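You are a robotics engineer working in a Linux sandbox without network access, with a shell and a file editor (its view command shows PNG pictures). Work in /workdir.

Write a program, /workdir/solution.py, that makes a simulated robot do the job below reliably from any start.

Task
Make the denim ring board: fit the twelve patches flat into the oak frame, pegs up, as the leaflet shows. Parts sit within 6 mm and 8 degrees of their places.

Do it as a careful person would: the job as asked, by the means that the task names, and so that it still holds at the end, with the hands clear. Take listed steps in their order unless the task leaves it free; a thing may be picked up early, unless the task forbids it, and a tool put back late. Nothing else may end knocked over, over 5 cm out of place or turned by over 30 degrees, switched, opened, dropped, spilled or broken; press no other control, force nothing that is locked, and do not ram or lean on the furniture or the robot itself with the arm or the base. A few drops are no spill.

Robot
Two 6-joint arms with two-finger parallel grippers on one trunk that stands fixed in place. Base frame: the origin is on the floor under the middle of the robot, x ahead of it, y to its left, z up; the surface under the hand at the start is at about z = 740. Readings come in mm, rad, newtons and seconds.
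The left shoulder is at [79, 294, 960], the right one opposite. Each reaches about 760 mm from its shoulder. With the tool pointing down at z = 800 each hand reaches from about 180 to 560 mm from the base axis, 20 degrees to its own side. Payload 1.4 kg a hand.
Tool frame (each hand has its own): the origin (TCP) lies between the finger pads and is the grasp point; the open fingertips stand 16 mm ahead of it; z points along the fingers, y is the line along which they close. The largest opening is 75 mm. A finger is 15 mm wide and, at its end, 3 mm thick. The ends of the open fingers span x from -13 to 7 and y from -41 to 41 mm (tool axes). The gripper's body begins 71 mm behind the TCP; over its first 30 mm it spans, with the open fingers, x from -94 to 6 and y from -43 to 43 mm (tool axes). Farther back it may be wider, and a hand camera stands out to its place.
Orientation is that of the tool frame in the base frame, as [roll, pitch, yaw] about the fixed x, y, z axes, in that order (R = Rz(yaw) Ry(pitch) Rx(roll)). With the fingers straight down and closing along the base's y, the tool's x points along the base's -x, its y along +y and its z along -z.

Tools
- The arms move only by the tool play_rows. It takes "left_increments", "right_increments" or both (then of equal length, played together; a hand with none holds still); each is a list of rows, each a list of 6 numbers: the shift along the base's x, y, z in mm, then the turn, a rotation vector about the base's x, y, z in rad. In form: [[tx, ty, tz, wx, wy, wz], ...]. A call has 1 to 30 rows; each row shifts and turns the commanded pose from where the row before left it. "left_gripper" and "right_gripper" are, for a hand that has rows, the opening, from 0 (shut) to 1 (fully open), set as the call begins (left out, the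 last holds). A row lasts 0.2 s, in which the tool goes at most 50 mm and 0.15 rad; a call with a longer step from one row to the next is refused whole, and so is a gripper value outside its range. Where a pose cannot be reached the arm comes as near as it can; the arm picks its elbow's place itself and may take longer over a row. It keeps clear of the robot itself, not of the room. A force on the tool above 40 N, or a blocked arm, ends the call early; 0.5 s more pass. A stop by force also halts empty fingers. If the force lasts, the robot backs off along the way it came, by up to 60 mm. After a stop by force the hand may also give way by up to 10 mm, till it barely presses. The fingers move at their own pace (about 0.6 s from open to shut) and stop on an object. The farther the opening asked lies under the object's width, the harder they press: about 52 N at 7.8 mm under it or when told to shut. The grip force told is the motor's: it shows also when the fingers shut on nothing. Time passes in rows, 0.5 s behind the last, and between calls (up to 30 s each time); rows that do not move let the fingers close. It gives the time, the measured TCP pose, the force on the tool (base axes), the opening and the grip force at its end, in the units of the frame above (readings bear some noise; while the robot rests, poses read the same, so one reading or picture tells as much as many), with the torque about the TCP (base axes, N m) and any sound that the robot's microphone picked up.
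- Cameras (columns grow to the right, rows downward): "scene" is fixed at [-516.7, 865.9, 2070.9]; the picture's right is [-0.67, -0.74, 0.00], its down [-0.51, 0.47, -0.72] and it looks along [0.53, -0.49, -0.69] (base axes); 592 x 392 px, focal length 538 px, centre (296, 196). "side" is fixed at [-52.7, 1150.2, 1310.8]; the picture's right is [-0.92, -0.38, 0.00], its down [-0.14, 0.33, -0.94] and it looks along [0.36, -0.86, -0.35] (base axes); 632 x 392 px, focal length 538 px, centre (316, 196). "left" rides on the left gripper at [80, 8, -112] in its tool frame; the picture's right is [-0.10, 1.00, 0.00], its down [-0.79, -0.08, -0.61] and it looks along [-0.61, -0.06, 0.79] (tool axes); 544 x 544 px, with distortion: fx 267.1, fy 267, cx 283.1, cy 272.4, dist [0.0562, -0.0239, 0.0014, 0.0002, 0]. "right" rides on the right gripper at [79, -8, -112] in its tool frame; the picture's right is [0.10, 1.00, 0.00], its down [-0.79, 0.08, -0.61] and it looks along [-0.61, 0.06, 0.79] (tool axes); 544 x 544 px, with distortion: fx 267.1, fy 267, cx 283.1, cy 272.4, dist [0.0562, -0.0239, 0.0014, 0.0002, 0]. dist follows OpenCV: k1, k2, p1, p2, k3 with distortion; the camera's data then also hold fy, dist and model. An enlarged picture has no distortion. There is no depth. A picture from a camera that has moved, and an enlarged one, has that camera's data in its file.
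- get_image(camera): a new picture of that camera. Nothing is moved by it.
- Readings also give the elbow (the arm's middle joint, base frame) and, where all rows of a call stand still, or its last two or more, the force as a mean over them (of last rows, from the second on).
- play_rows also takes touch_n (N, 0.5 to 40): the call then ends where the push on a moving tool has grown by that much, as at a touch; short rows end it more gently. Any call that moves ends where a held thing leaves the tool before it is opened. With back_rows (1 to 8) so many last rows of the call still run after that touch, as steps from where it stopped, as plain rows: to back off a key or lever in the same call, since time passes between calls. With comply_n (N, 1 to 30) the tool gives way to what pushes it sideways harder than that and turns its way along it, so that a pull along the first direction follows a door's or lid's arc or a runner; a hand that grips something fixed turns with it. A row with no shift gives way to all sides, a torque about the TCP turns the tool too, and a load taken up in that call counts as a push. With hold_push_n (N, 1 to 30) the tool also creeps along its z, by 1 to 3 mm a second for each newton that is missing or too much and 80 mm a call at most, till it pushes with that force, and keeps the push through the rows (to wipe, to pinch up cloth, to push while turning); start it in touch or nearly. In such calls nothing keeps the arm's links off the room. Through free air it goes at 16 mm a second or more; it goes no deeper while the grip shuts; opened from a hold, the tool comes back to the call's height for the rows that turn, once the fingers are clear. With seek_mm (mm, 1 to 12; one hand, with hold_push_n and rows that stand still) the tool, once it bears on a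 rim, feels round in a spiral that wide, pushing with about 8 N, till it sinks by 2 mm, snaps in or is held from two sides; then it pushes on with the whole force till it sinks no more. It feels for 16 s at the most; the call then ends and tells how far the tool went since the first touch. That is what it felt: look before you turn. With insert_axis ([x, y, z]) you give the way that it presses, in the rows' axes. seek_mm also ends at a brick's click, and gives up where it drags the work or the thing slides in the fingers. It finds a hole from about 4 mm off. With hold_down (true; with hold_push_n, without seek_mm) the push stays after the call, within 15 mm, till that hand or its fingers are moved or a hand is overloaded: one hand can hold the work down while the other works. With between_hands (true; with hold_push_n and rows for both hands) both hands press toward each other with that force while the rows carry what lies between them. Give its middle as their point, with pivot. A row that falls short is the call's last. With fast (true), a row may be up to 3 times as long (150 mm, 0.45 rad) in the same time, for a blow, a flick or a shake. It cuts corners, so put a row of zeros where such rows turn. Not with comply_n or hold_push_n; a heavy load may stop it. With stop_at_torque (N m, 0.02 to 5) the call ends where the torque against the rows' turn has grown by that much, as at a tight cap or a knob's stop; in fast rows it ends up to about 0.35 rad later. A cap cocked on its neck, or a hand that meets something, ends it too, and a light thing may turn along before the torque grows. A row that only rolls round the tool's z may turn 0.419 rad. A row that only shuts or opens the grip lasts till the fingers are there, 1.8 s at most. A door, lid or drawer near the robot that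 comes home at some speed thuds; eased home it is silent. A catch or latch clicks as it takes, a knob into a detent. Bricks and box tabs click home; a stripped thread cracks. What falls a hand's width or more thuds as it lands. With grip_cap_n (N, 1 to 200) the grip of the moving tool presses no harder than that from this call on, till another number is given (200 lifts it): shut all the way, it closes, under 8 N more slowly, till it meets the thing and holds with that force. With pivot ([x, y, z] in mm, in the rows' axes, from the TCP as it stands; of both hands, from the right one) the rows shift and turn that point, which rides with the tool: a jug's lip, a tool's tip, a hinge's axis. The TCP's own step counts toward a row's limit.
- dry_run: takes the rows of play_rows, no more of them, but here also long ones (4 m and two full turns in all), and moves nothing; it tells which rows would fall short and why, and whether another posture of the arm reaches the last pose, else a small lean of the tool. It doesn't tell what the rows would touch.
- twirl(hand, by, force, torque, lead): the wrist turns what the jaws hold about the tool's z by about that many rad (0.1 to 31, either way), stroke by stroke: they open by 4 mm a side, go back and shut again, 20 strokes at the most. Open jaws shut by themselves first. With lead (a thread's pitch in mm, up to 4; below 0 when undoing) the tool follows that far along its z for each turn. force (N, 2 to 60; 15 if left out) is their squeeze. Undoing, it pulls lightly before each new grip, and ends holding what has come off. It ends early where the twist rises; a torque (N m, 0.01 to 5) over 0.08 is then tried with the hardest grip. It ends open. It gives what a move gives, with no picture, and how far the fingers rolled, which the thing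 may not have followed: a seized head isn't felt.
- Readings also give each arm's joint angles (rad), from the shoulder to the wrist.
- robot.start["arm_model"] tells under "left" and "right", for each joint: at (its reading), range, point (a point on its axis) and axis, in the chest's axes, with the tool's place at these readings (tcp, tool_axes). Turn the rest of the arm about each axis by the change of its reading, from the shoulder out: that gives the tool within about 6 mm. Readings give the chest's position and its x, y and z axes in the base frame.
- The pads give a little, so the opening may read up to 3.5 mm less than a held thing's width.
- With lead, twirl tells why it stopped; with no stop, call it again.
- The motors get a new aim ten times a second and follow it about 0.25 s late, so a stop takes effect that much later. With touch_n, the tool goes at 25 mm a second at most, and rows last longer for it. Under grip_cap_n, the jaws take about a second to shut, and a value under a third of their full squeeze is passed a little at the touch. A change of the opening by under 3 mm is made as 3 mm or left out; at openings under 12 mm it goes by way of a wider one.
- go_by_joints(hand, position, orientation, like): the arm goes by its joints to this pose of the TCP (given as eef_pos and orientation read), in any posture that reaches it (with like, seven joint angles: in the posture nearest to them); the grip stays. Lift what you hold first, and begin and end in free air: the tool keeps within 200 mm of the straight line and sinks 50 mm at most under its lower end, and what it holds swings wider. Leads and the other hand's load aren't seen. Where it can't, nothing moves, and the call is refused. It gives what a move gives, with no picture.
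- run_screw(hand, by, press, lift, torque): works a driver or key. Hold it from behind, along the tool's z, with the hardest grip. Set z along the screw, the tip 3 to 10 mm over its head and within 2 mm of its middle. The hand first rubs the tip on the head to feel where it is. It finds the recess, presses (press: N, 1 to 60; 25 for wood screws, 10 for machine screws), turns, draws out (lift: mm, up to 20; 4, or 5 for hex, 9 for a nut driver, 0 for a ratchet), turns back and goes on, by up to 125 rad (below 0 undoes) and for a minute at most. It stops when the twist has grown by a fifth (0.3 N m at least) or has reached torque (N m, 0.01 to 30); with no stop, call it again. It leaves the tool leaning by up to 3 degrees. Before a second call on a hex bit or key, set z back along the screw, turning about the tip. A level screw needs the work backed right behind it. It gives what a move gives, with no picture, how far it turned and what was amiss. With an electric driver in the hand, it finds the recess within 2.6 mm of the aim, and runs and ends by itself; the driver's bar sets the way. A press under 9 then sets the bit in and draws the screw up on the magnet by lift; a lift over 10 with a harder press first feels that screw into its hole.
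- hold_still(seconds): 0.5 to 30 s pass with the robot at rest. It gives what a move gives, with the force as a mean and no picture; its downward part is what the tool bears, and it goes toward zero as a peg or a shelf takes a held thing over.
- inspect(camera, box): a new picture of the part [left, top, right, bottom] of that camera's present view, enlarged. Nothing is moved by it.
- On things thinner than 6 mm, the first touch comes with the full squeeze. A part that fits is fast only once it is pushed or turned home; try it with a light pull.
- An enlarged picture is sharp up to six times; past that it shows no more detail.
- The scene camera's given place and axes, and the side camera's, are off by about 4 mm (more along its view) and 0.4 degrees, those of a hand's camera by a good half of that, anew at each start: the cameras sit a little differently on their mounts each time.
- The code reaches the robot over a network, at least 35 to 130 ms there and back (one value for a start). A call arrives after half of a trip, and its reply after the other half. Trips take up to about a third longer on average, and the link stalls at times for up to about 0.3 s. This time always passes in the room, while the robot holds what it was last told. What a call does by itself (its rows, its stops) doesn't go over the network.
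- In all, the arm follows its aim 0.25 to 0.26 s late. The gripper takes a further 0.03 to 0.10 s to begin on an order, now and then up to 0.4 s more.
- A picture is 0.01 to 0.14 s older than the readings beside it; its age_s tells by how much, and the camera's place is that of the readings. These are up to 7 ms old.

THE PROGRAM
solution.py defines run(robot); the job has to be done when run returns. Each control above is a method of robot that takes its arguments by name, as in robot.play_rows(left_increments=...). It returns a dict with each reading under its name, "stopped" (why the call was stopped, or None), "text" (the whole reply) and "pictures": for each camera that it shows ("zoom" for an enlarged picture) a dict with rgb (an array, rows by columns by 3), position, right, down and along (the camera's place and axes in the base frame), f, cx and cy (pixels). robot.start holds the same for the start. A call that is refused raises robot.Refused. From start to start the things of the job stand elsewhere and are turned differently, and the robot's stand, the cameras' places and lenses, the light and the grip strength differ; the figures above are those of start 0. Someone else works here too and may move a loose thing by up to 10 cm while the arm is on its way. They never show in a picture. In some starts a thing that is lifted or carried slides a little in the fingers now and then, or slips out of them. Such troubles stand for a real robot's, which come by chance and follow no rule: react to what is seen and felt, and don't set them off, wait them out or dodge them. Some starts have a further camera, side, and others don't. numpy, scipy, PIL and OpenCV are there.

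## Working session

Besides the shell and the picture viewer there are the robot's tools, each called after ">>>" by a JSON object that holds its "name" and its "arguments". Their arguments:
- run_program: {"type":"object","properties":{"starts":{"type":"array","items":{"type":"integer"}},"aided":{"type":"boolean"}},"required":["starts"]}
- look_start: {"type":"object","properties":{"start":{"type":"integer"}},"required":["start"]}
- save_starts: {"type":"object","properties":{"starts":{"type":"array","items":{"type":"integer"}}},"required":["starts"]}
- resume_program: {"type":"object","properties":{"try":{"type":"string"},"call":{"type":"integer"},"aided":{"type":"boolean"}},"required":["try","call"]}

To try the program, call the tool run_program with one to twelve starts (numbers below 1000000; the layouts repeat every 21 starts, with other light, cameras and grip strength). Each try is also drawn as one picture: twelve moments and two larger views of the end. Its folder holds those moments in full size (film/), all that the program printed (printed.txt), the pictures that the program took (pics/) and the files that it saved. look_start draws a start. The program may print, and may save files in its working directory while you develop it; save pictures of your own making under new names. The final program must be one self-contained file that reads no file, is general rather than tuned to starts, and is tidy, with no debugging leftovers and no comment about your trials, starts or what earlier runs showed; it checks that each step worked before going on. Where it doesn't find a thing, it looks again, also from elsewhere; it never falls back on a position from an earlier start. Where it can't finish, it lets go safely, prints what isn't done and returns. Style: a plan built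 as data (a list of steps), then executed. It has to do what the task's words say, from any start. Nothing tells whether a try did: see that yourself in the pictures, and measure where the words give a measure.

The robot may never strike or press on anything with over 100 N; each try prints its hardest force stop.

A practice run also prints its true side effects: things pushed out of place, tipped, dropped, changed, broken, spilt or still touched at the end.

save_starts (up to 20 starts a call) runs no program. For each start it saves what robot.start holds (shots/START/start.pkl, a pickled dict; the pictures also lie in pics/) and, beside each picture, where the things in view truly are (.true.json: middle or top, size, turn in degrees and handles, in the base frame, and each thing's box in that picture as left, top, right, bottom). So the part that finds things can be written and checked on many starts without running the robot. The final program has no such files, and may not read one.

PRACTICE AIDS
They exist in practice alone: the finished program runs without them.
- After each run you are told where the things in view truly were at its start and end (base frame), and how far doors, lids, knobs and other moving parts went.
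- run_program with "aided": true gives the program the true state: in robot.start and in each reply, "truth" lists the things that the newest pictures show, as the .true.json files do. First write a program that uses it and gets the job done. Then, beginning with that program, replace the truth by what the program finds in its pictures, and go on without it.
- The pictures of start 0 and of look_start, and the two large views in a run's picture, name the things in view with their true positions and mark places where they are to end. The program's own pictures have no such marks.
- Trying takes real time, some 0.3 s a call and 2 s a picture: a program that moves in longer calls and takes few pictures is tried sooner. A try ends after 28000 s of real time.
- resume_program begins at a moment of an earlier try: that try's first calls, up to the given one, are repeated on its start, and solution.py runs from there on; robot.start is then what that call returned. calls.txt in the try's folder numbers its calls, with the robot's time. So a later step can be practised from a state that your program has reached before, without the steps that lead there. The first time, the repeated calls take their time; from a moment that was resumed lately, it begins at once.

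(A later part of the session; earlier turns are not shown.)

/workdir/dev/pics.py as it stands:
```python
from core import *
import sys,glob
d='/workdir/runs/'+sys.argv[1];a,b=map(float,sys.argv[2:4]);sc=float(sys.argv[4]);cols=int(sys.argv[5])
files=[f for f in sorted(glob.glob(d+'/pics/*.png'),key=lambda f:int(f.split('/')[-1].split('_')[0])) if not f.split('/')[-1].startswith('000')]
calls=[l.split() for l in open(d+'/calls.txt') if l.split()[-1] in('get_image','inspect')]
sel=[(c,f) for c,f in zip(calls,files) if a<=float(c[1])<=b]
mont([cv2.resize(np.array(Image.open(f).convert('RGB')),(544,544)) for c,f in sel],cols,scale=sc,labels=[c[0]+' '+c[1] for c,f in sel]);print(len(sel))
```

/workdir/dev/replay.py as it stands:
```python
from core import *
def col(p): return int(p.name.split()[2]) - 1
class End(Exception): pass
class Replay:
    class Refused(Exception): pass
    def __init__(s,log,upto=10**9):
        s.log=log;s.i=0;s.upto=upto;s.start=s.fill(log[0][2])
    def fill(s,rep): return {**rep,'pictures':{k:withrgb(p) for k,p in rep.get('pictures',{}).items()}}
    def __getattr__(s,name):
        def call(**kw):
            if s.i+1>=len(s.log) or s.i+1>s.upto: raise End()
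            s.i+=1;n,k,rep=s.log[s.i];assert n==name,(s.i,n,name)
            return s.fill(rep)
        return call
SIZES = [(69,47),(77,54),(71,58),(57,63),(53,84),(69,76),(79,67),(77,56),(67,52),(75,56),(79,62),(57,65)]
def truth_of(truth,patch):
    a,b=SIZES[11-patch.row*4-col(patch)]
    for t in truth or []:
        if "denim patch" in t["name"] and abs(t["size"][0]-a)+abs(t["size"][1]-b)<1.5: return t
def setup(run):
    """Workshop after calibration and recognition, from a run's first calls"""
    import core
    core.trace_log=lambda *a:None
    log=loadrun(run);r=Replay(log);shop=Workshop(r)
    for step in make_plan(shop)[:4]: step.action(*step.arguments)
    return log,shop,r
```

View /workdir/tmp/m1.png

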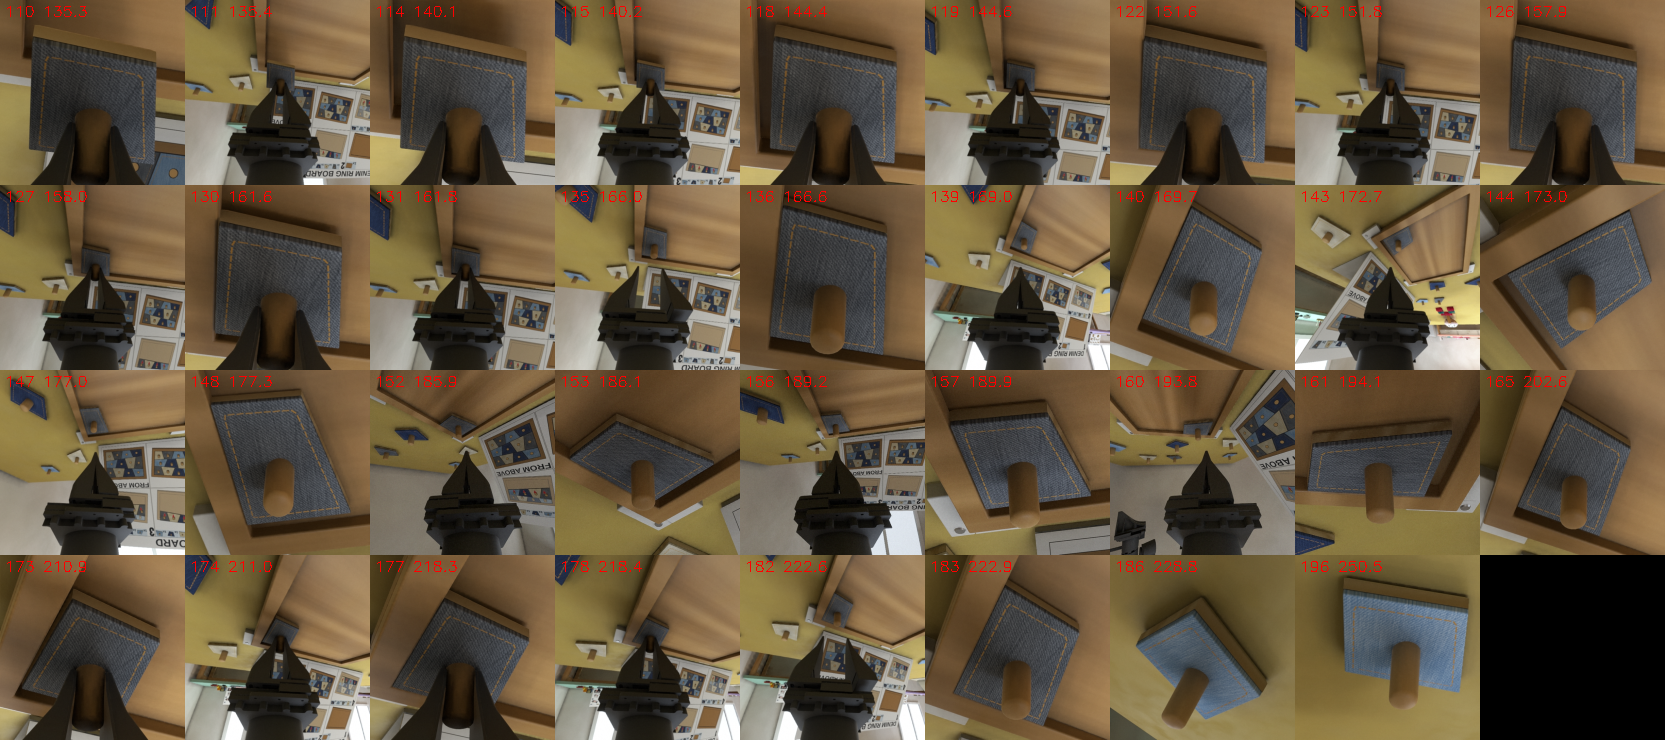

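View /workdir/tmp/m.png

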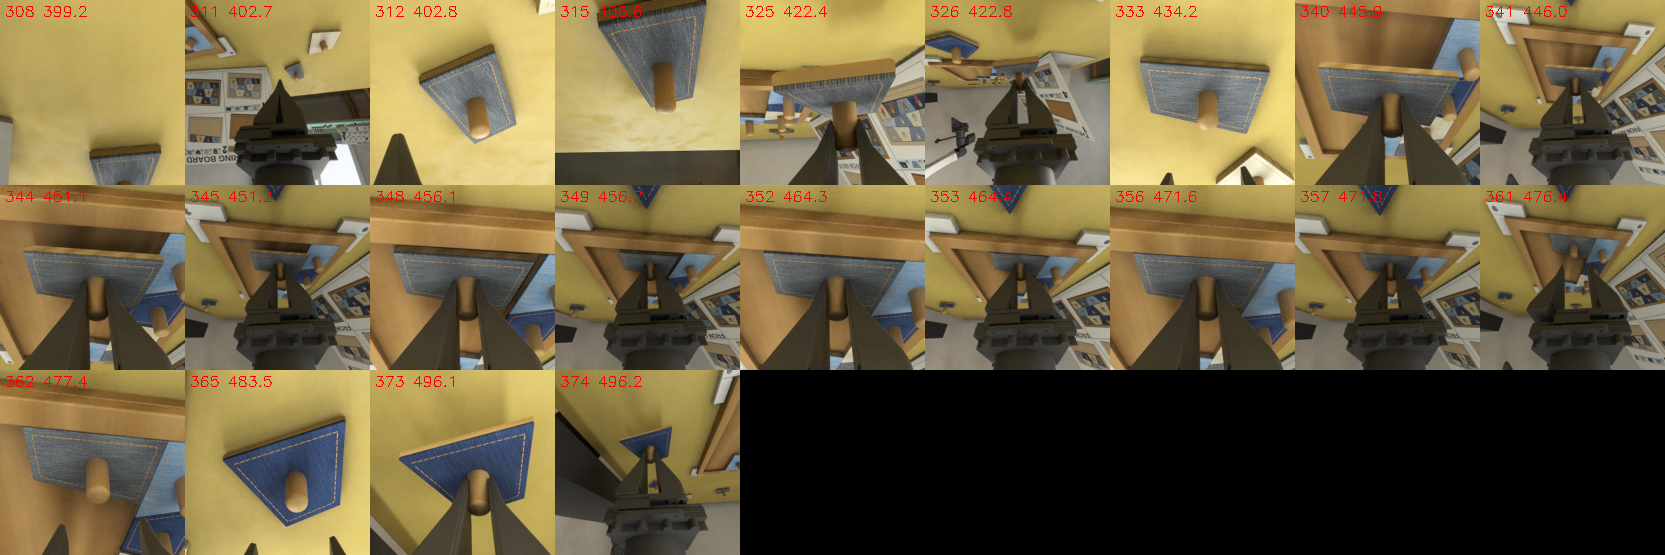

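```bash
cd /workdir/dev; python3 pics.py 037_start52500 225 320 0.4 7; sed -n 184,225p ../runs/037_start52500/calls.txt | tr '\n' ';'
```

```text
13
184 227.7 s play_rows;185 228.7 s play_rows;186 228.8 s inspect;187 230.7 s play_rows;188 233.9 s play_rows;189 235.4 s play_rows;190 237.8 s play_rows;191 242.4 s play_rows;192 243.4 s play_rows;193 245.0 s play_rows;194 249.4 s play_rows;195 250.4 s play_rows;196 250.5 s inspect;197 252.6 s play_rows;198 254.2 s play_rows;199 255.0 s play_rows;200 255.8 s play_rows;201 256.8 s play_rows;202 257.8 s play_rows;203 259.6 s play_rows;204 263.4 s play_rows;205 264.4 s play_rows;206 264.5 s inspect;207 267.5 s play_rows;208 268.5 s play_rows;209 268.6 s get_image;210 268.7 s inspect;211 272.5 s play_rows;212 273.5 s play_rows;213 273.6 s inspect;214 275.6 s play_rows;215 277.0 s play_rows;216 277.8 s play_rows;217 278.8 s play_rows;218 279.8 s play_rows;219 281.4 s play_rows;220 285.6 s play_rows;221 286.6 s play_rows;222 286.7 s inspect;223 286.8 s get_image;224 288.6 s play_rows;225 289.8 s play_rows;
```

View /workdir/tmp/m.png

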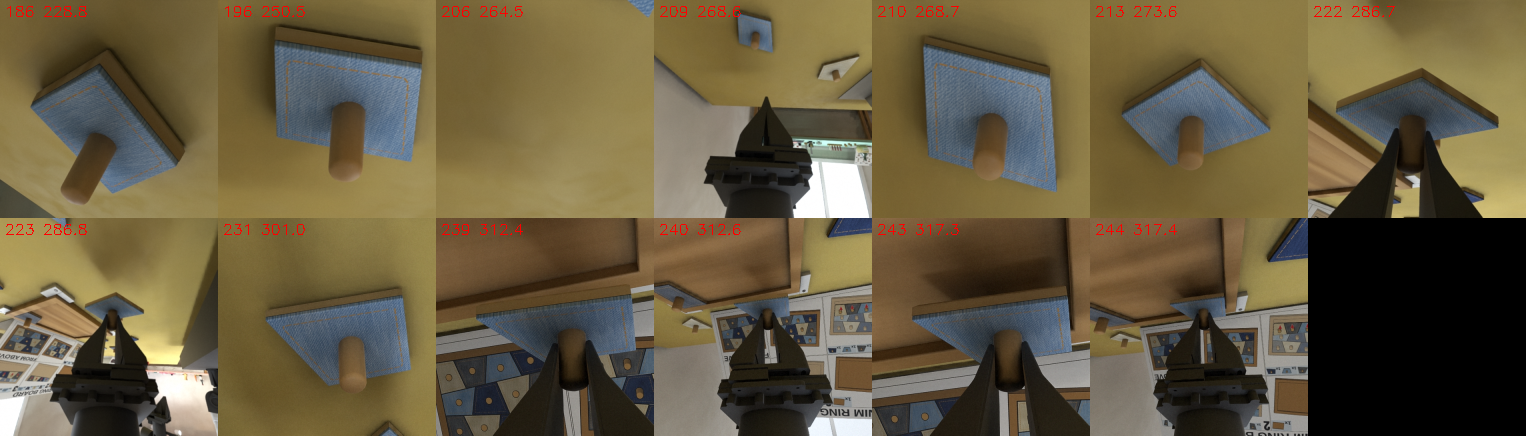

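```bash
cd /workdir; md5sum solution.py; wc -l solution.py; python3 -c "print([(s, s%21) for s in range(52500,52522)])"; grep -n "open(\|np.load\|pickle\|imwrite\|truth" solution.py; ls
```

```text
dd8394ff749fa3742ddd26e25c65bdf5  solution.py
1814 solution.py
[(52500, 0), (52501, 1), (52502, 2), (52503, 3), (52504, 4), (52505, 5), (52506, 6), (52507, 7), (52508, 8), (52509, 9), (52510, 10), (52511, 11), (52512, 12), (52513, 13), (52514, 14), (52515, 15), (52516, 16), (52517, 17), (52518, 18), (52519, 19), (52520, 20), (52521, 0)]
__pycache__
dev
pics
runs
shots
solution.py
start0
tmp
```

>>> {"name": "run_program", "arguments": {"starts": [52512,52513,52514,52515,52516,52517,52518,52519,52520]}}

```text
start 52512: the program ran to its end; ended at 799 s after 663 calls; force stops 0; side effects: none; picture: runs/038_start52512/film.png
truly, at the start (base frame, mm): dark denim patch middle [409.0, -170.0, 758.0], turned 93.0 degrees; pale denim patch middle [359.0, -29.0, 758.0], turned -44.0 degrees; grey denim patch middle [564.0, -347.0, 758.0], turned -77.0 degrees; cream denim patch middle [304.0, 95.0, 758.0], turned 20.0 degrees; grey denim patch middle [432.0, 348.0, 758.0], turned -177.0 degrees; cream denim patch middle [313.0, -236.0, 758.0], turned 150.0 degrees; dark denim patch middle [527.0, 190.0, 758.0], turned 139.0 degrees; pale denim patch middle [457.0, -307.0, 758.0], turned -72.0 degrees; pale denim patch middle [474.0, -448.0, 758.0], turned 128.0 degrees; dark denim patch middle [740.0, 292.0, 758.0], turned 91.0 degrees; cream denim patch middle [667.0, -301.0, 758.0], turned -51.0 degrees; grey denim patch middle [642.0, 201.0, 758.0], turned 22.0 degrees; oak frame middle [560.0, -70.0, 749.0], turned -90.0 degrees; red square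 mop pad middle [530.0, 545.0, 753.0], turned -100.0 degrees
truly, at the end (base frame, mm): dark denim patch middle [496.0, 12.0, 767.0], turned -90.0 degrees; pale denim patch middle [500.0, -45.0, 767.0], turned -90.0 degrees; grey denim patch middle [501.0, -107.0, 767.0], turned -90.0 degrees; cream denim patch middle [507.0, -158.0, 767.0], turned -90.0 degrees; grey denim patch middle [560.0, 20.0, 767.0], turned -90.0 degrees; cream denim patch middle [560.0, -26.0, 767.0], turned -90.0 degrees; dark denim patch middle [562.0, -87.0, 767.0], turned -90.0 degrees; pale denim patch middle [561.0, -148.0, 767.0], turned -90.0 degrees; pale denim patch middle [623.0, 14.0, 767.0], turned -90.0 degrees; dark denim patch middle [621.0, -41.0, 767.0], turned -90.0 degrees; cream denim patch middle [618.0, -106.0, 767.0], turned -90.0 degrees; grey denim patch middle [617.0, -157.0, 767.0], turned -90.0 degrees; red square mop pad middle [530.0, 545.0, 753.0], turned -100.0 degrees; teal square mop pad middle [527.0, 620.0, 753.0], turned -82.0 degrees; red square mop pad middle [605.0, 542.0, 753.0], turned -76.0 degrees
All twelve patches lie flat at their places.

start 52513: the program ran to its end; ended at 841 s after 667 calls; force stops 0; side effects: none; picture: runs/038_start52513/film.png
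truly, at the start (base frame, mm): dark denim patch middle [549.0, -295.0, 758.0], turned 53.0 degrees; pale denim patch middle [344.0, 105.0, 758.0], turned -94.0 degrees; grey denim patch middle [594.0, -456.0, 758.0], turned 161.0 degrees; cream denim patch middle [357.0, -56.0, 758.0], turned -56.0 degrees; grey denim patch middle [569.0, 212.0, 758.0], turned -22.0 degrees; cream denim patch middle [451.0, -411.0, 758.0], turned 167.0 degrees; dark denim patch middle [432.0, 269.0, 758.0], turned -139.0 degrees; pale denim patch middle [318.0, -232.0, 758.0], turned 68.0 degrees; pale denim patch middle [762.0, -496.0, 758.0], turned 162.0 degrees; dark denim patch middle [620.0, 330.0, 758.0], turned 26.0 degrees; cream denim patch middle [760.0, -338.0, 758.0], turned -165.0 degrees; grey denim patch middle [456.0, 403.0, 758.0], turned -61.0 degrees; oak frame middle [560.0, -70.0, 749.0], turned -90.0 degrees; red square mop pad middle [530.0, 545.0, 753.0], turned -100.0 degrees
truly, at the end (base frame, mm): dark denim patch middle [496.0, 12.0, 767.0], turned -91.0 degrees; pale denim patch middle [500.0, -45.0, 767.0], turned -91.0 degrees; grey denim patch middle [502.0, -108.0, 767.0], turned -90.0 degrees; cream denim patch middle [507.0, -158.0, 767.0], turned -90.0 degrees; grey denim patch middle [561.0, 20.0, 767.0], turned -90.0 degrees; cream denim patch middle [560.0, -26.0, 767.0], turned -90.0 degrees; dark denim patch middle [562.0, -87.0, 767.0], turned -90.0 degrees; pale denim patch middle [561.0, -148.0, 767.0], turned -90.0 degrees; pale denim patch middle [623.0, 13.0, 767.0], turned -90.0 degrees; dark denim patch middle [622.0, -43.0, 767.0], turned -90.0 degrees; cream denim patch middle [618.0, -107.0, 767.0], turned -90.0 degrees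; grey denim patch middle [617.0, -158.0, 767.0], turned -90.0 degrees; red square mop pad middle [530.0, 545.0, 753.0], turned -100.0 degrees; red square mop pad middle [605.0, 542.0, 753.0], turned -76.0 degrees
All twelve patches lie flat at their places.

start 52514: the program ran to its end; ended at 1025 s after 819 calls; force stops 0; side effects: none; picture: runs/038_start52514/film.png
truly, at the start (base frame, mm): dark denim patch middle [310.0, -392.0, 758.0], turned 74.0 degrees; pale denim patch middle [587.0, 265.0, 758.0], turned -164.0 degrees; grey denim patch middle [435.0, -368.0, 758.0], turned 54.0 degrees; cream denim patch middle [669.0, 5.0, 758.0], turned 30.0 degrees; grey denim patch middle [651.0, 383.0, 758.0], turned 121.0 degrees; cream denim patch middle [547.0, -402.0, 758.0], turned -105.0 degrees; dark denim patch middle [484.0, 143.0, 758.0], turned 118.0 degrees; pale denim patch middle [315.0, -241.0, 758.0], turned 38.0 degrees; pale denim patch middle [692.0, -376.0, 758.0], turned 65.0 degrees; dark denim patch middle [467.0, 259.0, 758.0], turned -100.0 degrees; cream denim patch middle [552.0, -294.0, 758.0], turned 162.0 degrees; grey denim patch middle [409.0, 363.0, 758.0], turned -149.0 degrees; red square mop pad middle [480.0, 545.0, 753.0], turned -100.0 degrees; teal square mop pad middle [477.0, 620.0, 753.0], turned -82.0 degrees; red square mop pad middle [555.0, 542.0, 753.0], turned -76.0 degrees; teal square mop pad middle [553.0, 618.0, 753.0], turned -85.0 degrees
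truly, at the end (base frame, mm): dark denim patch middle [446.0, 12.0, 767.0], turned -90.0 degrees; pale denim patch middle [450.0, -46.0, 767.0], turned -90.0 degrees; grey denim patch middle [452.0, -108.0, 767.0], turned -90.0 degrees; cream denim patch middle [457.0, -158.0, 767.0], turned -90.0 degrees; grey denim patch middle [511.0, 19.0, 767.0], turned -90.0 degrees; cream denim patch middle [510.0, -26.0, 767.0], turned -90.0 degrees; dark denim patch middle [512.0, -86.0, 767.0], turned -90.0 degrees; pale denim patch middle [511.0, -148.0, 767.0], turned -90.0 degrees; pale denim patch middle [573.0, 13.0, 767.0], turned -90.0 degrees; dark denim patch middle [572.0, -44.0, 767.0], turned -90.0 degrees; cream denim patch middle [568.0, -108.0, 767.0], turned -90.0 degrees; grey denim patch middle [567.0, -158.0, 767.0], turned -90.0 degrees; red square mop pad middle [480.0, 545.0, 753.0], turned -100.0 degrees; teal square mop pad middle [477.0, 620.0, 753.0], turned -82.0 degrees; red square mop pad middle [555.0, 542.0, 753.0], turned -76.0 degrees; teal square mop pad middle [553.0, 618.0, 753.0], turned -85.0 degrees
The dark patch 4 of row 3 needs another go: the patch keeps catching on an edge.
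All twelve patches lie flat at their places.

start 52515: the program ran to its end; ended at 787 s after 623 calls; force stops 0; side effects: none; picture: runs/038_start52515/film.png
truly, at the start (base frame, mm): dark denim patch middle [510.0, -214.0, 758.0], turned -53.0 degrees; pale denim patch middle [609.0, 265.0, 758.0], turned -85.0 degrees; grey denim patch middle [442.0, -448.0, 758.0], turned -123.0 degrees; cream denim patch middle [341.0, 183.0, 758.0], turned -104.0 degrees; grey denim patch middle [794.0, 289.0, 758.0], turned 34.0 degrees; cream denim patch middle [543.0, -325.0, 758.0], turned -116.0 degrees; dark denim patch middle [490.0, 197.0, 758.0], turned 4.0 degrees; pale denim patch middle [416.0, -327.0, 758.0], turned -40.0 degrees; pale denim patch middle [670.0, -521.0, 758.0], turned -172.0 degrees; dark denim patch middle [502.0, 281.0, 758.0], turned 9.0 degrees; cream denim patch middle [642.0, -254.0, 758.0], turned -90.0 degrees; grey denim patch middle [627.0, 425.0, 758.0], turned 22.0 degrees; oak frame middle [510.0, -20.0, 749.0], turned -90.0 degrees
truly, at the end (base frame, mm): dark denim patch middle [447.0, 63.0, 767.0], turned -90.0 degrees; pale denim patch middle [450.0, 5.0, 767.0], turned -90.0 degrees; grey denim patch middle [452.0, -56.0, 767.0], turned -90.0 degrees; cream denim patch middle [458.0, -107.0, 767.0], turned -90.0 degrees; grey denim patch middle [511.0, 71.0, 767.0], turned -90.0 degrees; cream denim patch middle [511.0, 25.0, 767.0], turned -90.0 degrees; dark denim patch middle [512.0, -34.0, 767.0], turned -90.0 degrees; pale denim patch middle [511.0, -98.0, 767.0], turned -90.0 degrees; pale denim patch middle [573.0, 63.0, 767.0], turned -90.0 degrees; dark denim patch middle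 [572.0, 8.0, 767.0], turned -90.0 degrees; cream denim patch middle [568.0, -57.0, 767.0], turned -90.0 degrees; grey denim patch middle [567.0, -108.0, 767.0], turned -90.0 degrees; red square mop pad middle [480.0, 595.0, 753.0], turned -100.0 degrees; teal square mop pad middle [477.0, 670.0, 753.0], turned -82.0 degrees; red square mop pad middle [555.0, 592.0, 753.0], turned -76.0 degrees
All twelve patches lie flat at their places.

start 52516: the program ran to its end; ended at 774 s after 631 calls; force stops 0; side effects: none; picture: runs/038_start52516/film.png
truly, at the start (base frame, mm): dark denim patch middle [330.0, -29.0, 758.0], turned -148.0 degrees; pale denim patch middle [521.0, 248.0, 758.0], turned -39.0 degrees; grey denim patch middle [479.0, -522.0, 758.0], turned 174.0 degrees; cream denim patch middle [374.0, 173.0, 758.0], turned -36.0 degrees; grey denim patch middle [642.0, 233.0, 758.0], turned 128.0 degrees; cream denim patch middle [483.0, -383.0, 758.0], turned -129.0 degrees; dark denim patch middle [677.0, 411.0, 758.0], turned -57.0 degrees; pale denim patch middle [593.0, -414.0, 758.0], turned -104.0 degrees; pale denim patch middle [689.0, -486.0, 758.0], turned -44.0 degrees; dark denim patch middle [510.0, 361.0, 758.0], turned -119.0 degrees; cream denim patch middle [606.0, -304.0, 758.0], turned -166.0 degrees; grey denim patch middle [401.0, 360.0, 758.0], turned -101.0 degrees; oak frame middle [510.0, -70.0, 749.0], turned -90.0 degrees; red square mop pad middle [480.0, 545.0, 753.0], turned -100.0 degrees; red square mop pad middle [555.0, 542.0, 753.0], turned -76.0 degrees; teal square mop pad middle [477.0, 620.0, 753.0], turned -82.0 degrees
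truly, at the end (base frame, mm): dark denim patch middle [446.0, 13.0, 767.0], turned -90.0 degrees; pale denim patch middle [450.0, -44.0, 767.0], turned -90.0 degrees; grey denim patch middle [453.0, -109.0, 767.0], turned -90.0 degrees; cream denim patch middle [458.0, -157.0, 767.0], turned -90.0 degrees; grey denim patch middle [511.0, 21.0, 767.0], turned -90.0 degrees; cream denim patch middle [510.0, -24.0, 767.0], turned -90.0 degrees; dark denim patch middle [512.0, -85.0, 767.0], turned -90.0 degrees; pale denim patch middle [511.0, -147.0, 767.0], turned -90.0 degrees; pale denim patch middle [573.0, 14.0, 767.0], turned -90.0 degrees; dark denim patch middle [572.0, -41.0, 767.0], turned -90.0 degrees; cream denim patch middle [568.0, -107.0, 767.0], turned -90.0 degrees; grey denim patch middle [567.0, -157.0, 767.0], turned -90.0 degrees; red square mop pad middle [480.0, 545.0, 753.0], turned -100.0 degrees; teal square mop pad middle [477.0, 620.0, 753.0], turned -82.0 degrees; red square mop pad middle [555.0, 542.0, 753.0], turned -76.0 degrees; teal square mop pad middle [553.0, 618.0, 753.0], turned -85.0 degrees
The cream patch 3 of row 2 needs another go: the fingers missed the peg (opening 0 mm).
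All twelve patches lie flat at their places.

start 52517: the program ran to its end; ended at 784 s after 646 calls; force stops 0; side effects: none; picture: runs/038_start52517/film.png
truly, at the start (base frame, mm): dark denim patch middle [534.0, -212.0, 758.0], turned -137.0 degrees; pale denim patch middle [675.0, 245.0, 758.0], turned -88.0 degrees; grey denim patch middle [402.0, -302.0, 758.0], turned 120.0 degrees; cream denim patch middle [524.0, 265.0, 758.0], turned 11.0 degrees; grey denim patch middle [730.0, 411.0, 758.0], turned -46.0 degrees; cream denim patch middle [466.0, -426.0, 758.0], turned -167.0 degrees; dark denim patch middle [556.0, 401.0, 758.0], turned -21.0 degrees; pale denim patch middle [350.0, -124.0, 758.0], turned -71.0 degrees; pale denim patch middle [784.0, -340.0, 758.0], turned -116.0 degrees; dark denim patch middle [369.0, 375.0, 758.0], turned -119.0 degrees; cream denim patch middle [664.0, -216.0, 758.0], turned 132.0 degrees; grey denim patch middle [288.0, 127.0, 758.0], turned 173.0 degrees
truly, at the end (base frame, mm): dark denim patch middle [496.0, 112.0, 767.0], turned -90.0 degrees; pale denim patch middle [500.0, 55.0, 767.0], turned -90.0 degrees; grey denim patch middle [502.0, -8.0, 767.0], turned -90.0 degrees; cream denim patch middle [506.0, -58.0, 767.0], turned -90.0 degrees; grey denim patch middle [561.0, 120.0, 767.0], turned -90.0 degrees; cream denim patch middle [560.0, 75.0, 767.0], turned -90.0 degrees; dark denim patch middle [562.0, 13.0, 767.0], turned -90.0 degrees; pale denim patch middle [561.0, -48.0, 767.0], turned -90.0 degrees; pale denim patch middle [623.0, 113.0, 767.0], turned -90.0 degrees; dark denim patch middle [622.0, 56.0, 767.0], turned -90.0 degrees; cream denim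 patch middle [618.0, -8.0, 767.0], turned -90.0 degrees; grey denim patch middle [617.0, -58.0, 767.0], turned -90.0 degrees; red square mop pad middle [530.0, 645.0, 753.0], turned -100.0 degrees
All twelve patches lie flat at their places.

start 52518: the program ran to its end; ended at 806 s after 653 calls; force stops 0; side effects: none; picture: runs/038_start52518/film.png
truly, at the start (base frame, mm): dark denim patch middle [490.0, -281.0, 758.0], turned -49.0 degrees; pale denim patch middle [690.0, 266.0, 758.0], turned -26.0 degrees; grey denim patch middle [306.0, -189.0, 758.0], turned 110.0 degrees; cream denim patch middle [301.0, 101.0, 758.0], turned 41.0 degrees; grey denim patch middle [719.0, 399.0, 758.0], turned 106.0 degrees; cream denim patch middle [288.0, -377.0, 758.0], turned -168.0 degrees; dark denim patch middle [521.0, 217.0, 758.0], turned 165.0 degrees; pale denim patch middle [627.0, -388.0, 758.0], turned 136.0 degrees; pale denim patch middle [336.0, -474.0, 758.0], turned -18.0 degrees; dark denim patch middle [550.0, 331.0, 758.0], turned 122.0 degrees; cream denim patch middle [594.0, -245.0, 758.0], turned 59.0 degrees; grey denim patch middle [420.0, 399.0, 758.0], turned -86.0 degrees; oak frame middle [510.0, -20.0, 749.0], turned -90.0 degrees
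truly, at the end (base frame, mm): dark denim patch middle [446.0, 63.0, 767.0], turned -90.0 degrees; pale denim patch middle [449.0, 6.0, 767.0], turned -90.0 degrees; grey denim patch middle [452.0, -57.0, 767.0], turned -90.0 degrees; cream denim patch middle [456.0, -107.0, 767.0], turned -90.0 degrees; grey denim patch middle [511.0, 71.0, 767.0], turned -90.0 degrees; cream denim patch middle [510.0, 26.0, 767.0], turned -90.0 degrees; dark denim patch middle [512.0, -35.0, 767.0], turned -90.0 degrees; pale denim patch middle [510.0, -97.0, 767.0], turned -90.0 degrees; pale denim patch middle [573.0, 64.0, 767.0], turned -90.0 degrees; dark denim patch middle [571.0, 7.0, 767.0], turned -90.0 degrees; cream denim patch middle [568.0, -57.0, 767.0], turned -90.0 degrees; grey denim patch middle [566.0, -108.0, 767.0], turned -90.0 degrees; red square mop pad middle [480.0, 595.0, 753.0], turned -100.0 degrees; teal square mop pad middle [477.0, 670.0, 753.0], turned -82.0 degrees; red square mop pad middle [555.0, 592.0, 753.0], turned -76.0 degrees
All twelve patches lie flat at their places.

start 52519: the program ran to its end; ended at 956 s after 739 calls; force stops 0; side effects: none; picture: runs/038_start52519/film.png
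truly, at the start (base frame, mm): dark denim patch middle [503.0, -444.0, 758.0], turned 49.0 degrees; pale denim patch middle [561.0, 202.0, 758.0], turned 147.0 degrees; grey denim patch middle [440.0, -272.0, 758.0], turned 3.0 degrees; cream denim patch middle [336.0, -16.0, 758.0], turned -95.0 degrees; grey denim patch middle [783.0, 315.0, 758.0], turned -4.0 degrees; cream denim patch middle [314.0, -351.0, 758.0], turned 70.0 degrees; dark denim patch middle [330.0, 245.0, 758.0], turned -84.0 degrees; pale denim patch middle [296.0, -208.0, 758.0], turned 176.0 degrees; pale denim patch middle [759.0, -299.0, 758.0], turned 40.0 degrees; dark denim patch middle [681.0, 297.0, 758.0], turned 91.0 degrees; cream denim patch middle [588.0, -240.0, 758.0], turned 17.0 degrees; grey denim patch middle [516.0, 417.0, 758.0], turned 56.0 degrees; red square mop pad middle [480.0, 595.0, 753.0], turned -100.0 degrees; teal square mop pad middle [477.0, 670.0, 753.0], turned -82.0 degrees; red square mop pad middle [555.0, 592.0, 753.0], turned -76.0 degrees; teal square mop pad middle [553.0, 668.0, 753.0], turned -85.0 degrees
truly, at the end (base frame, mm): dark denim patch middle [446.0, 61.0, 767.0], turned -90.0 degrees; pale denim patch middle [451.0, 5.0, 767.0], turned -90.0 degrees; grey denim patch middle [452.0, -56.0, 767.0], turned -90.0 degrees; cream denim patch middle [458.0, -109.0, 767.0], turned -90.0 degrees; grey denim patch middle [511.0, 69.0, 767.0], turned -90.0 degrees; cream denim patch middle [510.0, 24.0, 767.0], turned -90.0 degrees; dark denim patch middle [512.0, -36.0, 767.0], turned -90.0 degrees; pale denim patch middle [511.0, -99.0, 767.0], turned -90.0 degrees; pale denim patch middle [573.0, 62.0, 767.0], turned -90.0 degrees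; dark denim patch middle [572.0, 6.0, 767.0], turned -90.0 degrees; cream denim patch middle [568.0, -59.0, 767.0], turned -90.0 degrees; grey denim patch middle [567.0, -109.0, 767.0], turned -90.0 degrees; red square mop pad middle [480.0, 595.0, 753.0], turned -100.0 degrees; teal square mop pad middle [477.0, 670.0, 753.0], turned -82.0 degrees; red square mop pad middle [555.0, 592.0, 753.0], turned -76.0 degrees
The grey patch 4 of row 2 needs another go: the fingers missed the peg (opening 0 mm).
All twelve patches lie flat at their places.

start 52520: the program ran to its end; ended at 760 s after 632 calls; force stops 0; side effects: none; picture: runs/038_start52520/film.png
truly, at the start (base frame, mm): dark denim patch middle [460.0, -304.0, 758.0], turned -107.0 degrees; pale denim patch middle [600.0, 232.0, 758.0], turned -160.0 degrees; grey denim patch middle [265.0, -209.0, 758.0], turned 37.0 degrees; cream denim patch middle [347.0, 221.0, 758.0], turned 171.0 degrees; grey denim patch middle [261.0, 246.0, 758.0], turned 16.0 degrees; cream denim patch middle [544.0, -435.0, 758.0], turned -164.0 degrees; dark denim patch middle [486.0, 212.0, 758.0], turned -5.0 degrees; pale denim patch middle [304.0, 13.0, 758.0], turned 6.0 degrees; pale denim patch middle [759.0, -328.0, 758.0], turned 93.0 degrees; dark denim patch middle [713.0, 302.0, 758.0], turned -172.0 degrees; cream denim patch middle [642.0, -302.0, 758.0], turned -104.0 degrees; grey denim patch middle [467.0, 308.0, 758.0], turned 84.0 degrees; oak frame middle [510.0, -20.0, 749.0], turned -90.0 degrees
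truly, at the end (base frame, mm): dark denim patch middle [447.0, 62.0, 767.0], turned -90.0 degrees; pale denim patch middle [450.0, 4.0, 767.0], turned -90.0 degrees; grey denim patch middle [452.0, -56.0, 767.0], turned -90.0 degrees; cream denim patch middle [458.0, -109.0, 767.0], turned -90.0 degrees; grey denim patch middle [511.0, 69.0, 767.0], turned -90.0 degrees; cream denim patch middle [510.0, 24.0, 767.0], turned -90.0 degrees; dark denim patch middle [512.0, -37.0, 767.0], turned -90.0 degrees; pale denim patch middle [511.0, -99.0, 767.0], turned -90.0 degrees; pale denim patch middle [573.0, 62.0, 767.0], turned -90.0 degrees; dark denim patch middle [572.0, 6.0, 767.0], turned -90.0 degrees; cream denim patch middle [568.0, -58.0, 767.0], turned -90.0 degrees; grey denim patch middle [567.0, -109.0, 767.0], turned -90.0 degrees; red square mop pad middle [480.0, 595.0, 753.0], turned -100.0 degrees; teal square mop pad middle [477.0, 670.0, 753.0], turned -82.0 degrees; red square mop pad middle [555.0, 592.0, 753.0], turned -76.0 degrees
The pale patch 4 of row 1 needs another go: the fingers don't get to the peg.
All twelve patches lie flat at their places.
```

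```bash
cd /workdir; ls dev; ls runs/038_start52514 | head -30; for s in 52514 52516 52519 52520; do echo == $s; cat runs/038_start$s/printed.txt; done
```

```text
base0.py
build.sh
cal1.py
core.py
e1.py
e2.py
e3.py
e4.py
e5.py
ed1.py
ed2.py
ed3.py
ed4.py
ed5.py
ed6.py
ed7.py
ed8.py
edit.py
exp_cam.py
exp_drop.py
exp_dry.py
exp_dry2.py
exp_far.py
exp_jam.py
exp_jam0.py
exp_near.py
exp_zoom.py
final.sh
fit0.py
hook.py
kin.py
kin0.py
lay.py
leaf.py
leaf2.py
measure.py
mock.py
mont.py
pic.py
pics.py
replay.py
score.py
src
src_025
src_028
src_029
src_032
src_035
t1.py
t10.py
t11.py
t12.py
t13.py
t14.py
t15.py
t16.py
t17.py
t18.py
t19.py
t2.py
t20.py
t21.py
t22.py
t23.py
t24.py
t25.py
t26.py
t27.py
t28.py
t29.py
t3.py
t30.py
t31.py
t32.py
t33.py
t34.py
t35.py
t36.py
t37.py
t38.py
t4.py
t40.py
t41.py
t42.py
t43.py
t44.py
t45.py
t46.py
t47.py
t48.py
t49.py
t5.py
t50.py
t51.py
t52.py
t53.py
t6.py
t60.py
t61.py
t62.py
t63.py
t64.py
t65.py
t66.py
t67.py
t68.py
t7.py
t8.py
t9.py
v0.py
calls.txt
film
film.png
pics
printed.txt
solution.py
== 52514
The dark patch 4 of row 3 needs another go: the patch keeps catching on an edge.
All twelve patches lie flat at their places.
== 52516
The cream patch 3 of row 2 needs another go: the fingers missed the peg (opening 0 mm).
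All twelve patches lie flat at their places.
== 52519
The grey patch 4 of row 2 needs another go: the fingers missed the peg (opening 0 mm).
All twelve patches lie flat at their places.
== 52520
The pale patch 4 of row 1 needs another go: the fingers don't get to the peg.
All twelve patches lie flat at their places.
```

View /workdir/runs/038_start52514/film.png

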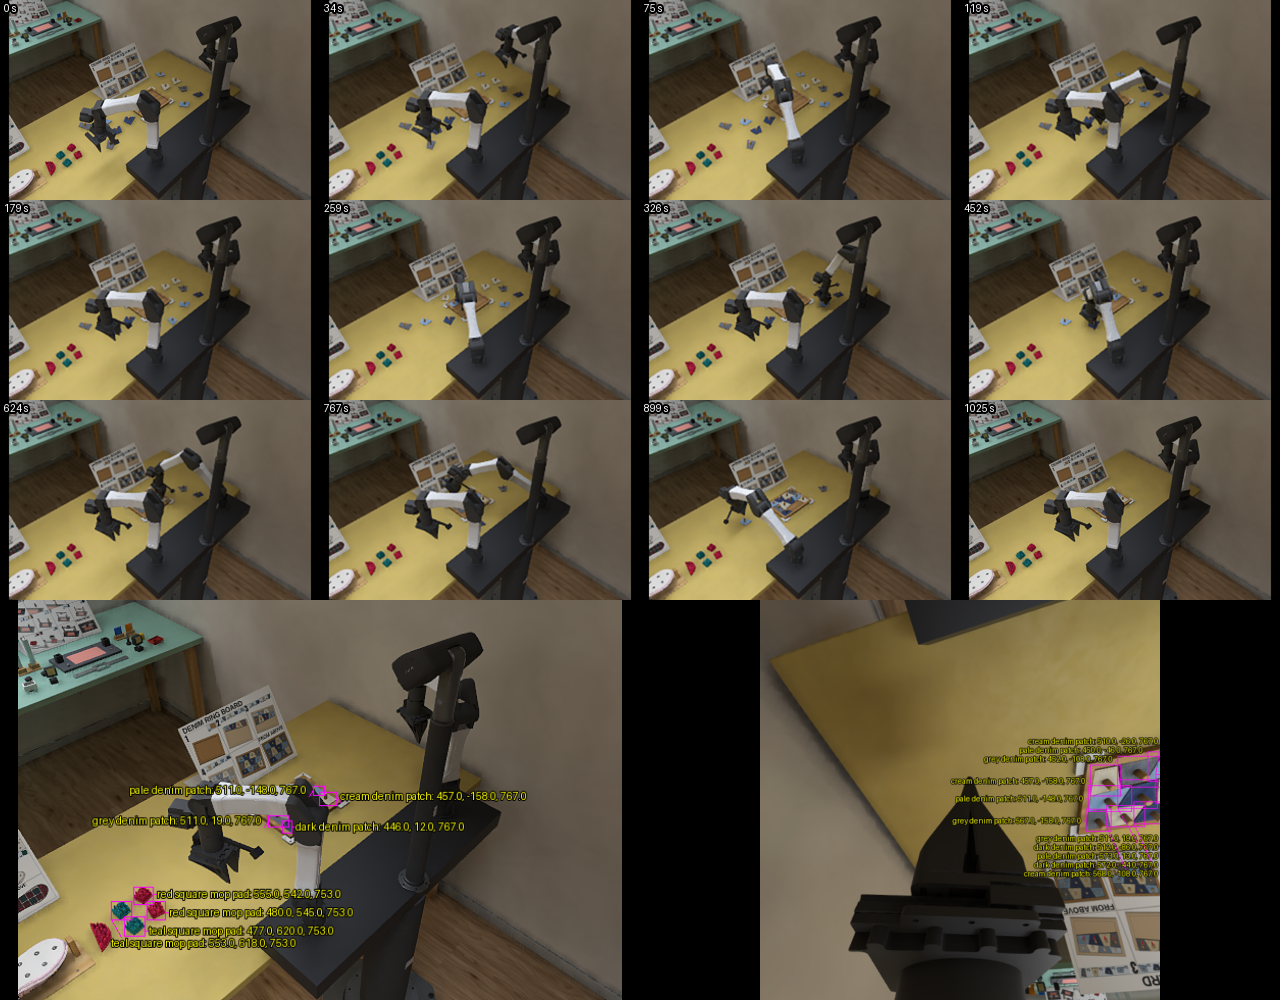

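```bash
cd /workdir/dev; cat measure.py; echo ------; cat score.py; echo -----; cat mont.py; ls ../tmp | grep -i "037\|036\|end" | head
```

```text
from replay import *
import sys
P=sorted(leaflet_patches(),key=lambda p:(p.row,col(p)))[::-1]
N=np.array([apply(flat_pose(0,0,0,-90*DEG),[*(p.home+(p.outline.min(0)+p.outline.max(0))/2),0])[:2] for p in P])
for line in sys.stdin:
    v=list(map(float,line.split()));d=np.linalg.norm(np.reshape(v[3:],(12,2))-v[1:3]-N,axis=1);print(int(v[0]),'worst %.1f mm'%d.max())
print(N.round(1).tolist())
------
from replay import *
import sys,collections
for run in sys.argv[1:]:
    run=run.rstrip('/').split('/')[-1]
    log=pickle.load(open('/workdir/runs/'+run+'/log.pk','rb'));P=sorted(leaflet_patches(),key=lambda p:(p.row,col(p)))
    L=[l.split() for l in open(f'/workdir/runs/{run}/trace.txt')]
    cnt=collections.Counter(l[1] for l in L);print(run,dict(cnt))
    fr=[x for n,k,r in log for x in r.get("truth") or [] if x["name"]=="oak frame"]
    if not fr: continue
    F=flat_pose(*fr[0]['centre'],fr[0]['yaw']*DEG);s=''
    for p in P:
        t=[t for t in (truth_of(r.get('truth'),p) for n,k,r in log) if t][-1]
        q=apply(inverse(F),t['centre'])[:2]-p.home-(p.outline.min(0)+p.outline.max(0))/2
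        s+='(%.0f,%.0f)'%tuple(q)+('!' if np.linalg.norm(q)>5.5 or t['tilt']>2 or t['centre'][2]>768 else '')+' '
    print('  ',s)
-----
import sys,pickle,numpy as np,cv2
from PIL import Image
def load(f):
    if f.endswith('.pkl'):
        d=pickle.load(open(f,'rb')); return list(d['pictures'].values())[0]['rgb']
    return np.array(Image.open(f).convert('RGB'))
def mont(ims,cols,out='/workdir/tmp/m.png',scale=1,labels=None):
    ims=[cv2.resize(i,None,fx=scale,fy=scale,interpolation=cv2.INTER_AREA if scale<1 else cv2.INTER_CUBIC) for i in ims]
    H=max(i.shape[0] for i in ims); W=max(i.shape[1] for i in ims); R=-(-len(ims)//cols)
    M=np.zeros((R*H,cols*W,3),np.uint8)
    for k,im in enumerate(ims):
        im=im.copy()
        if labels: cv2.putText(im,labels[k],(4,16),0,.5,(255,0,0),1)
        M[(k//cols)*H:(k//cols)*H+im.shape[0],(k%cols)*W:(k%cols)*W+im.shape[1]]=im
    Image.fromarray(M).save(out)
if __name__=='__main__':
    cols=int(sys.argv[1]); sc=float(sys.argv[2]); fs=sys.argv[3:]
    mont([load(f) for f in fs],cols,scale=sc,labels=[f.split('/')[-1][:-4] for f in fs])
```

```bash
cd /workdir; head -5 runs/038_start52514/calls.txt | cut -c1-400; for s in 52512 52513 52514 52515 52516 52517 52518 52519 52520; do echo == $s; grep -ic "slip\|left the\|thud\|stopped" runs/038_start$s/calls.txt; done; grep -n "keeps catching" -B70 -A10 solution.py | sed -n 1,140p
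```

```text
1 1.2 s play_rows
2 2.4 s play_rows
3 3.4 s play_rows
4 4.4 s play_rows
5 4.5 s get_image
== 52512
0
== 52513
0
== 52514
0
== 52515
0
== 52516
0
== 52517
0
== 52518
0
== 52519
0
== 52520
0
1622-        """See the held patch against the frame.  Gives the heights of its corners above the floor."""
1623-        arm, patch = self.arm, self.arm.load
1624-        self.check_hold()
1625-        if not self.see_in_hand():
1626-            raise Mishap("the patch doesn't show in the hand")
1627-        view = arm.look()
1628-        back = inverse(self.calibration.mount(view))
1629-        arm.seen = self.camera_at_frame(view, patch, back @ arm.held) @ back
1630-        patch.pose = arm.seen @ arm.held
1631-        return self.heights(patch, patch.pose)
1632-
1633-    def press(self, *stages):
1634-        """Ease the held patch through poses on the board, each with a light push; then sight it."""
1635-        arm, frame = self.arm, self.calibration.frame
1636-        arm.ease(*[shifted(frame @ T @ inverse(arm.held), arm.leeway(frame[:3, :2] @ push)) for T, push in stages])
1637-        return self.sight()
1638-
1639-    def lower(self, above, tolerance):
1640-        """Line the held patch up over its way in and let it sink.  Tells whether it got below the edges round it."""
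1641-        arm, patch = self.arm, self.arm.load
1642-        self.sight()
1643-        for _ in range(4):
1644-            arm.correct(above @ inverse(arm.held))
1645-            heights = self.sight()
1646-            miss = patch.corners(patch.pose) - patch.corners(above)
1647-            if np.linalg.norm(miss[:, :2], axis=1).max() < tolerance and np.ptp(miss[:, 2]) < 2.5:
1648-                break
1649-        arm.ease(shifted(arm.seen, -(heights.min() + 1) * UP), step=2)
1650-        return self.sight().min() < CAUGHT
1651-
1652-    def tuck_in(self):
1653-        """Slide a tipped patch off the near rim against the row beyond, and level it.  Tells whether it is down."""
1654-        patch = self.arm.load
1655-        for _ in range(3):
1656-            lying = self.on_board(patch.pose)
1657-            place = np.array([lying[0, 3] if patch.push[0] else patch.home[0], patch.home[1] + 2.5])
1658-            slid = shifted(lying, (*place - lying[:2, 3], -self.heights(patch, patch.pose).min()))
1659-            if self.press((slid, (0, 1)), (slid, (0, 0.4))).min() > CAUGHT:
1660-                return False
1661-            if patch.corners(self.on_board(patch.pose))[:, 1].min() > 0.5 - FRAME_IN[1]:
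1662-                break
1663-        return self.press((flat_pose(*place, FLOOR - 1), (0, 0.2))).max() < CAUGHT
1664-
1665-    def slide_home(self, home):
1666-        """Push the held patch across its row, along it, and on by what it lacks.  Tells whether it stays on the floor."""
1667-        patch, goal = self.arm.load, flat_pose(*home, FLOOR)
1668-        for _ in range(2):
1669-            beside = flat_pose(self.on_board(patch.pose)[0, 3] if patch.push[0] else home[0], home[1], FLOOR)
1670-            stages = [(beside, (0, 1)), (beside, (0, 0.2))] + [(goal, push) for push in PUSHES]
1671-            if self.press(*[(T, patch.push * push) for T, push in stages]).max() > CAUGHT:
1672-                return False
1673-            lack = home - self.on_board(patch.pose)[:2, 3]
1674-            if np.linalg.norm(lack) < 2.5:
1675-                return True
1676-        return np.linalg.norm(lack) > 7 or self.press((goal, 0.7 * unit(lack)), (goal, 0.2 * unit(lack))).max() < CAUGHT
1677-
1678-    def insert(self):
1679-        """Lower the held patch into the frame short of its place, unless it lies there already, and slide it home."""
1680-        arm, patch = self.arm, self.arm.load
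1681-        neighbours = [other.corners(self.on_board(other.pose))[:, :2] for other in self.fitted]
1682-        entry, room, home = way_in(patch, neighbours)
1683-        if self.lies_in(patch, patch.pose, 14, 10 * DEG) and self.sight().max() < CAUGHT and self.slide_home(home):
1684-            return
1685-        tipped = lean_of(patch.tip) > 0
1686-        above = self.calibration.frame @ pose((*entry, RIM + 8 + 4 * tipped), patch.tip)
1687-        self.carry_to(above)
1688-        for _ in range(3):
1689-            if self.lower(above, max(0.9, 0.45 * room)) and (not tipped or self.tuck_in()) and self.slide_home(home):
1690-                return
1691-            arm.ease(shifted(arm.seen, 28 * UP), step=5)
1692:        raise Mishap("the patch keeps catching on an edge")
1693-
1694-    def lower_in_place(self):
1695-        """Bring the held patch down onto whatever lies under it."""
1696-        patch = self.arm.load
1697-        corners = patch.corners(self.arm.pose @ self.arm.held)
1698-        beneath = self.ground.at(self.ground.widened(self.planner(patch).heights, 45), corners.mean(0))
1699-        self.arm.move(shifted(self.arm.pose, min(self.calibration.table + beneath + 3 - corners[:, 2].min(), 0) * UP), step=8)
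1700-
1701-    def free_hand(self):
1702-        """Lay down whatever the hand still holds.  Gives the patch if it isn't on a free spot then."""
```

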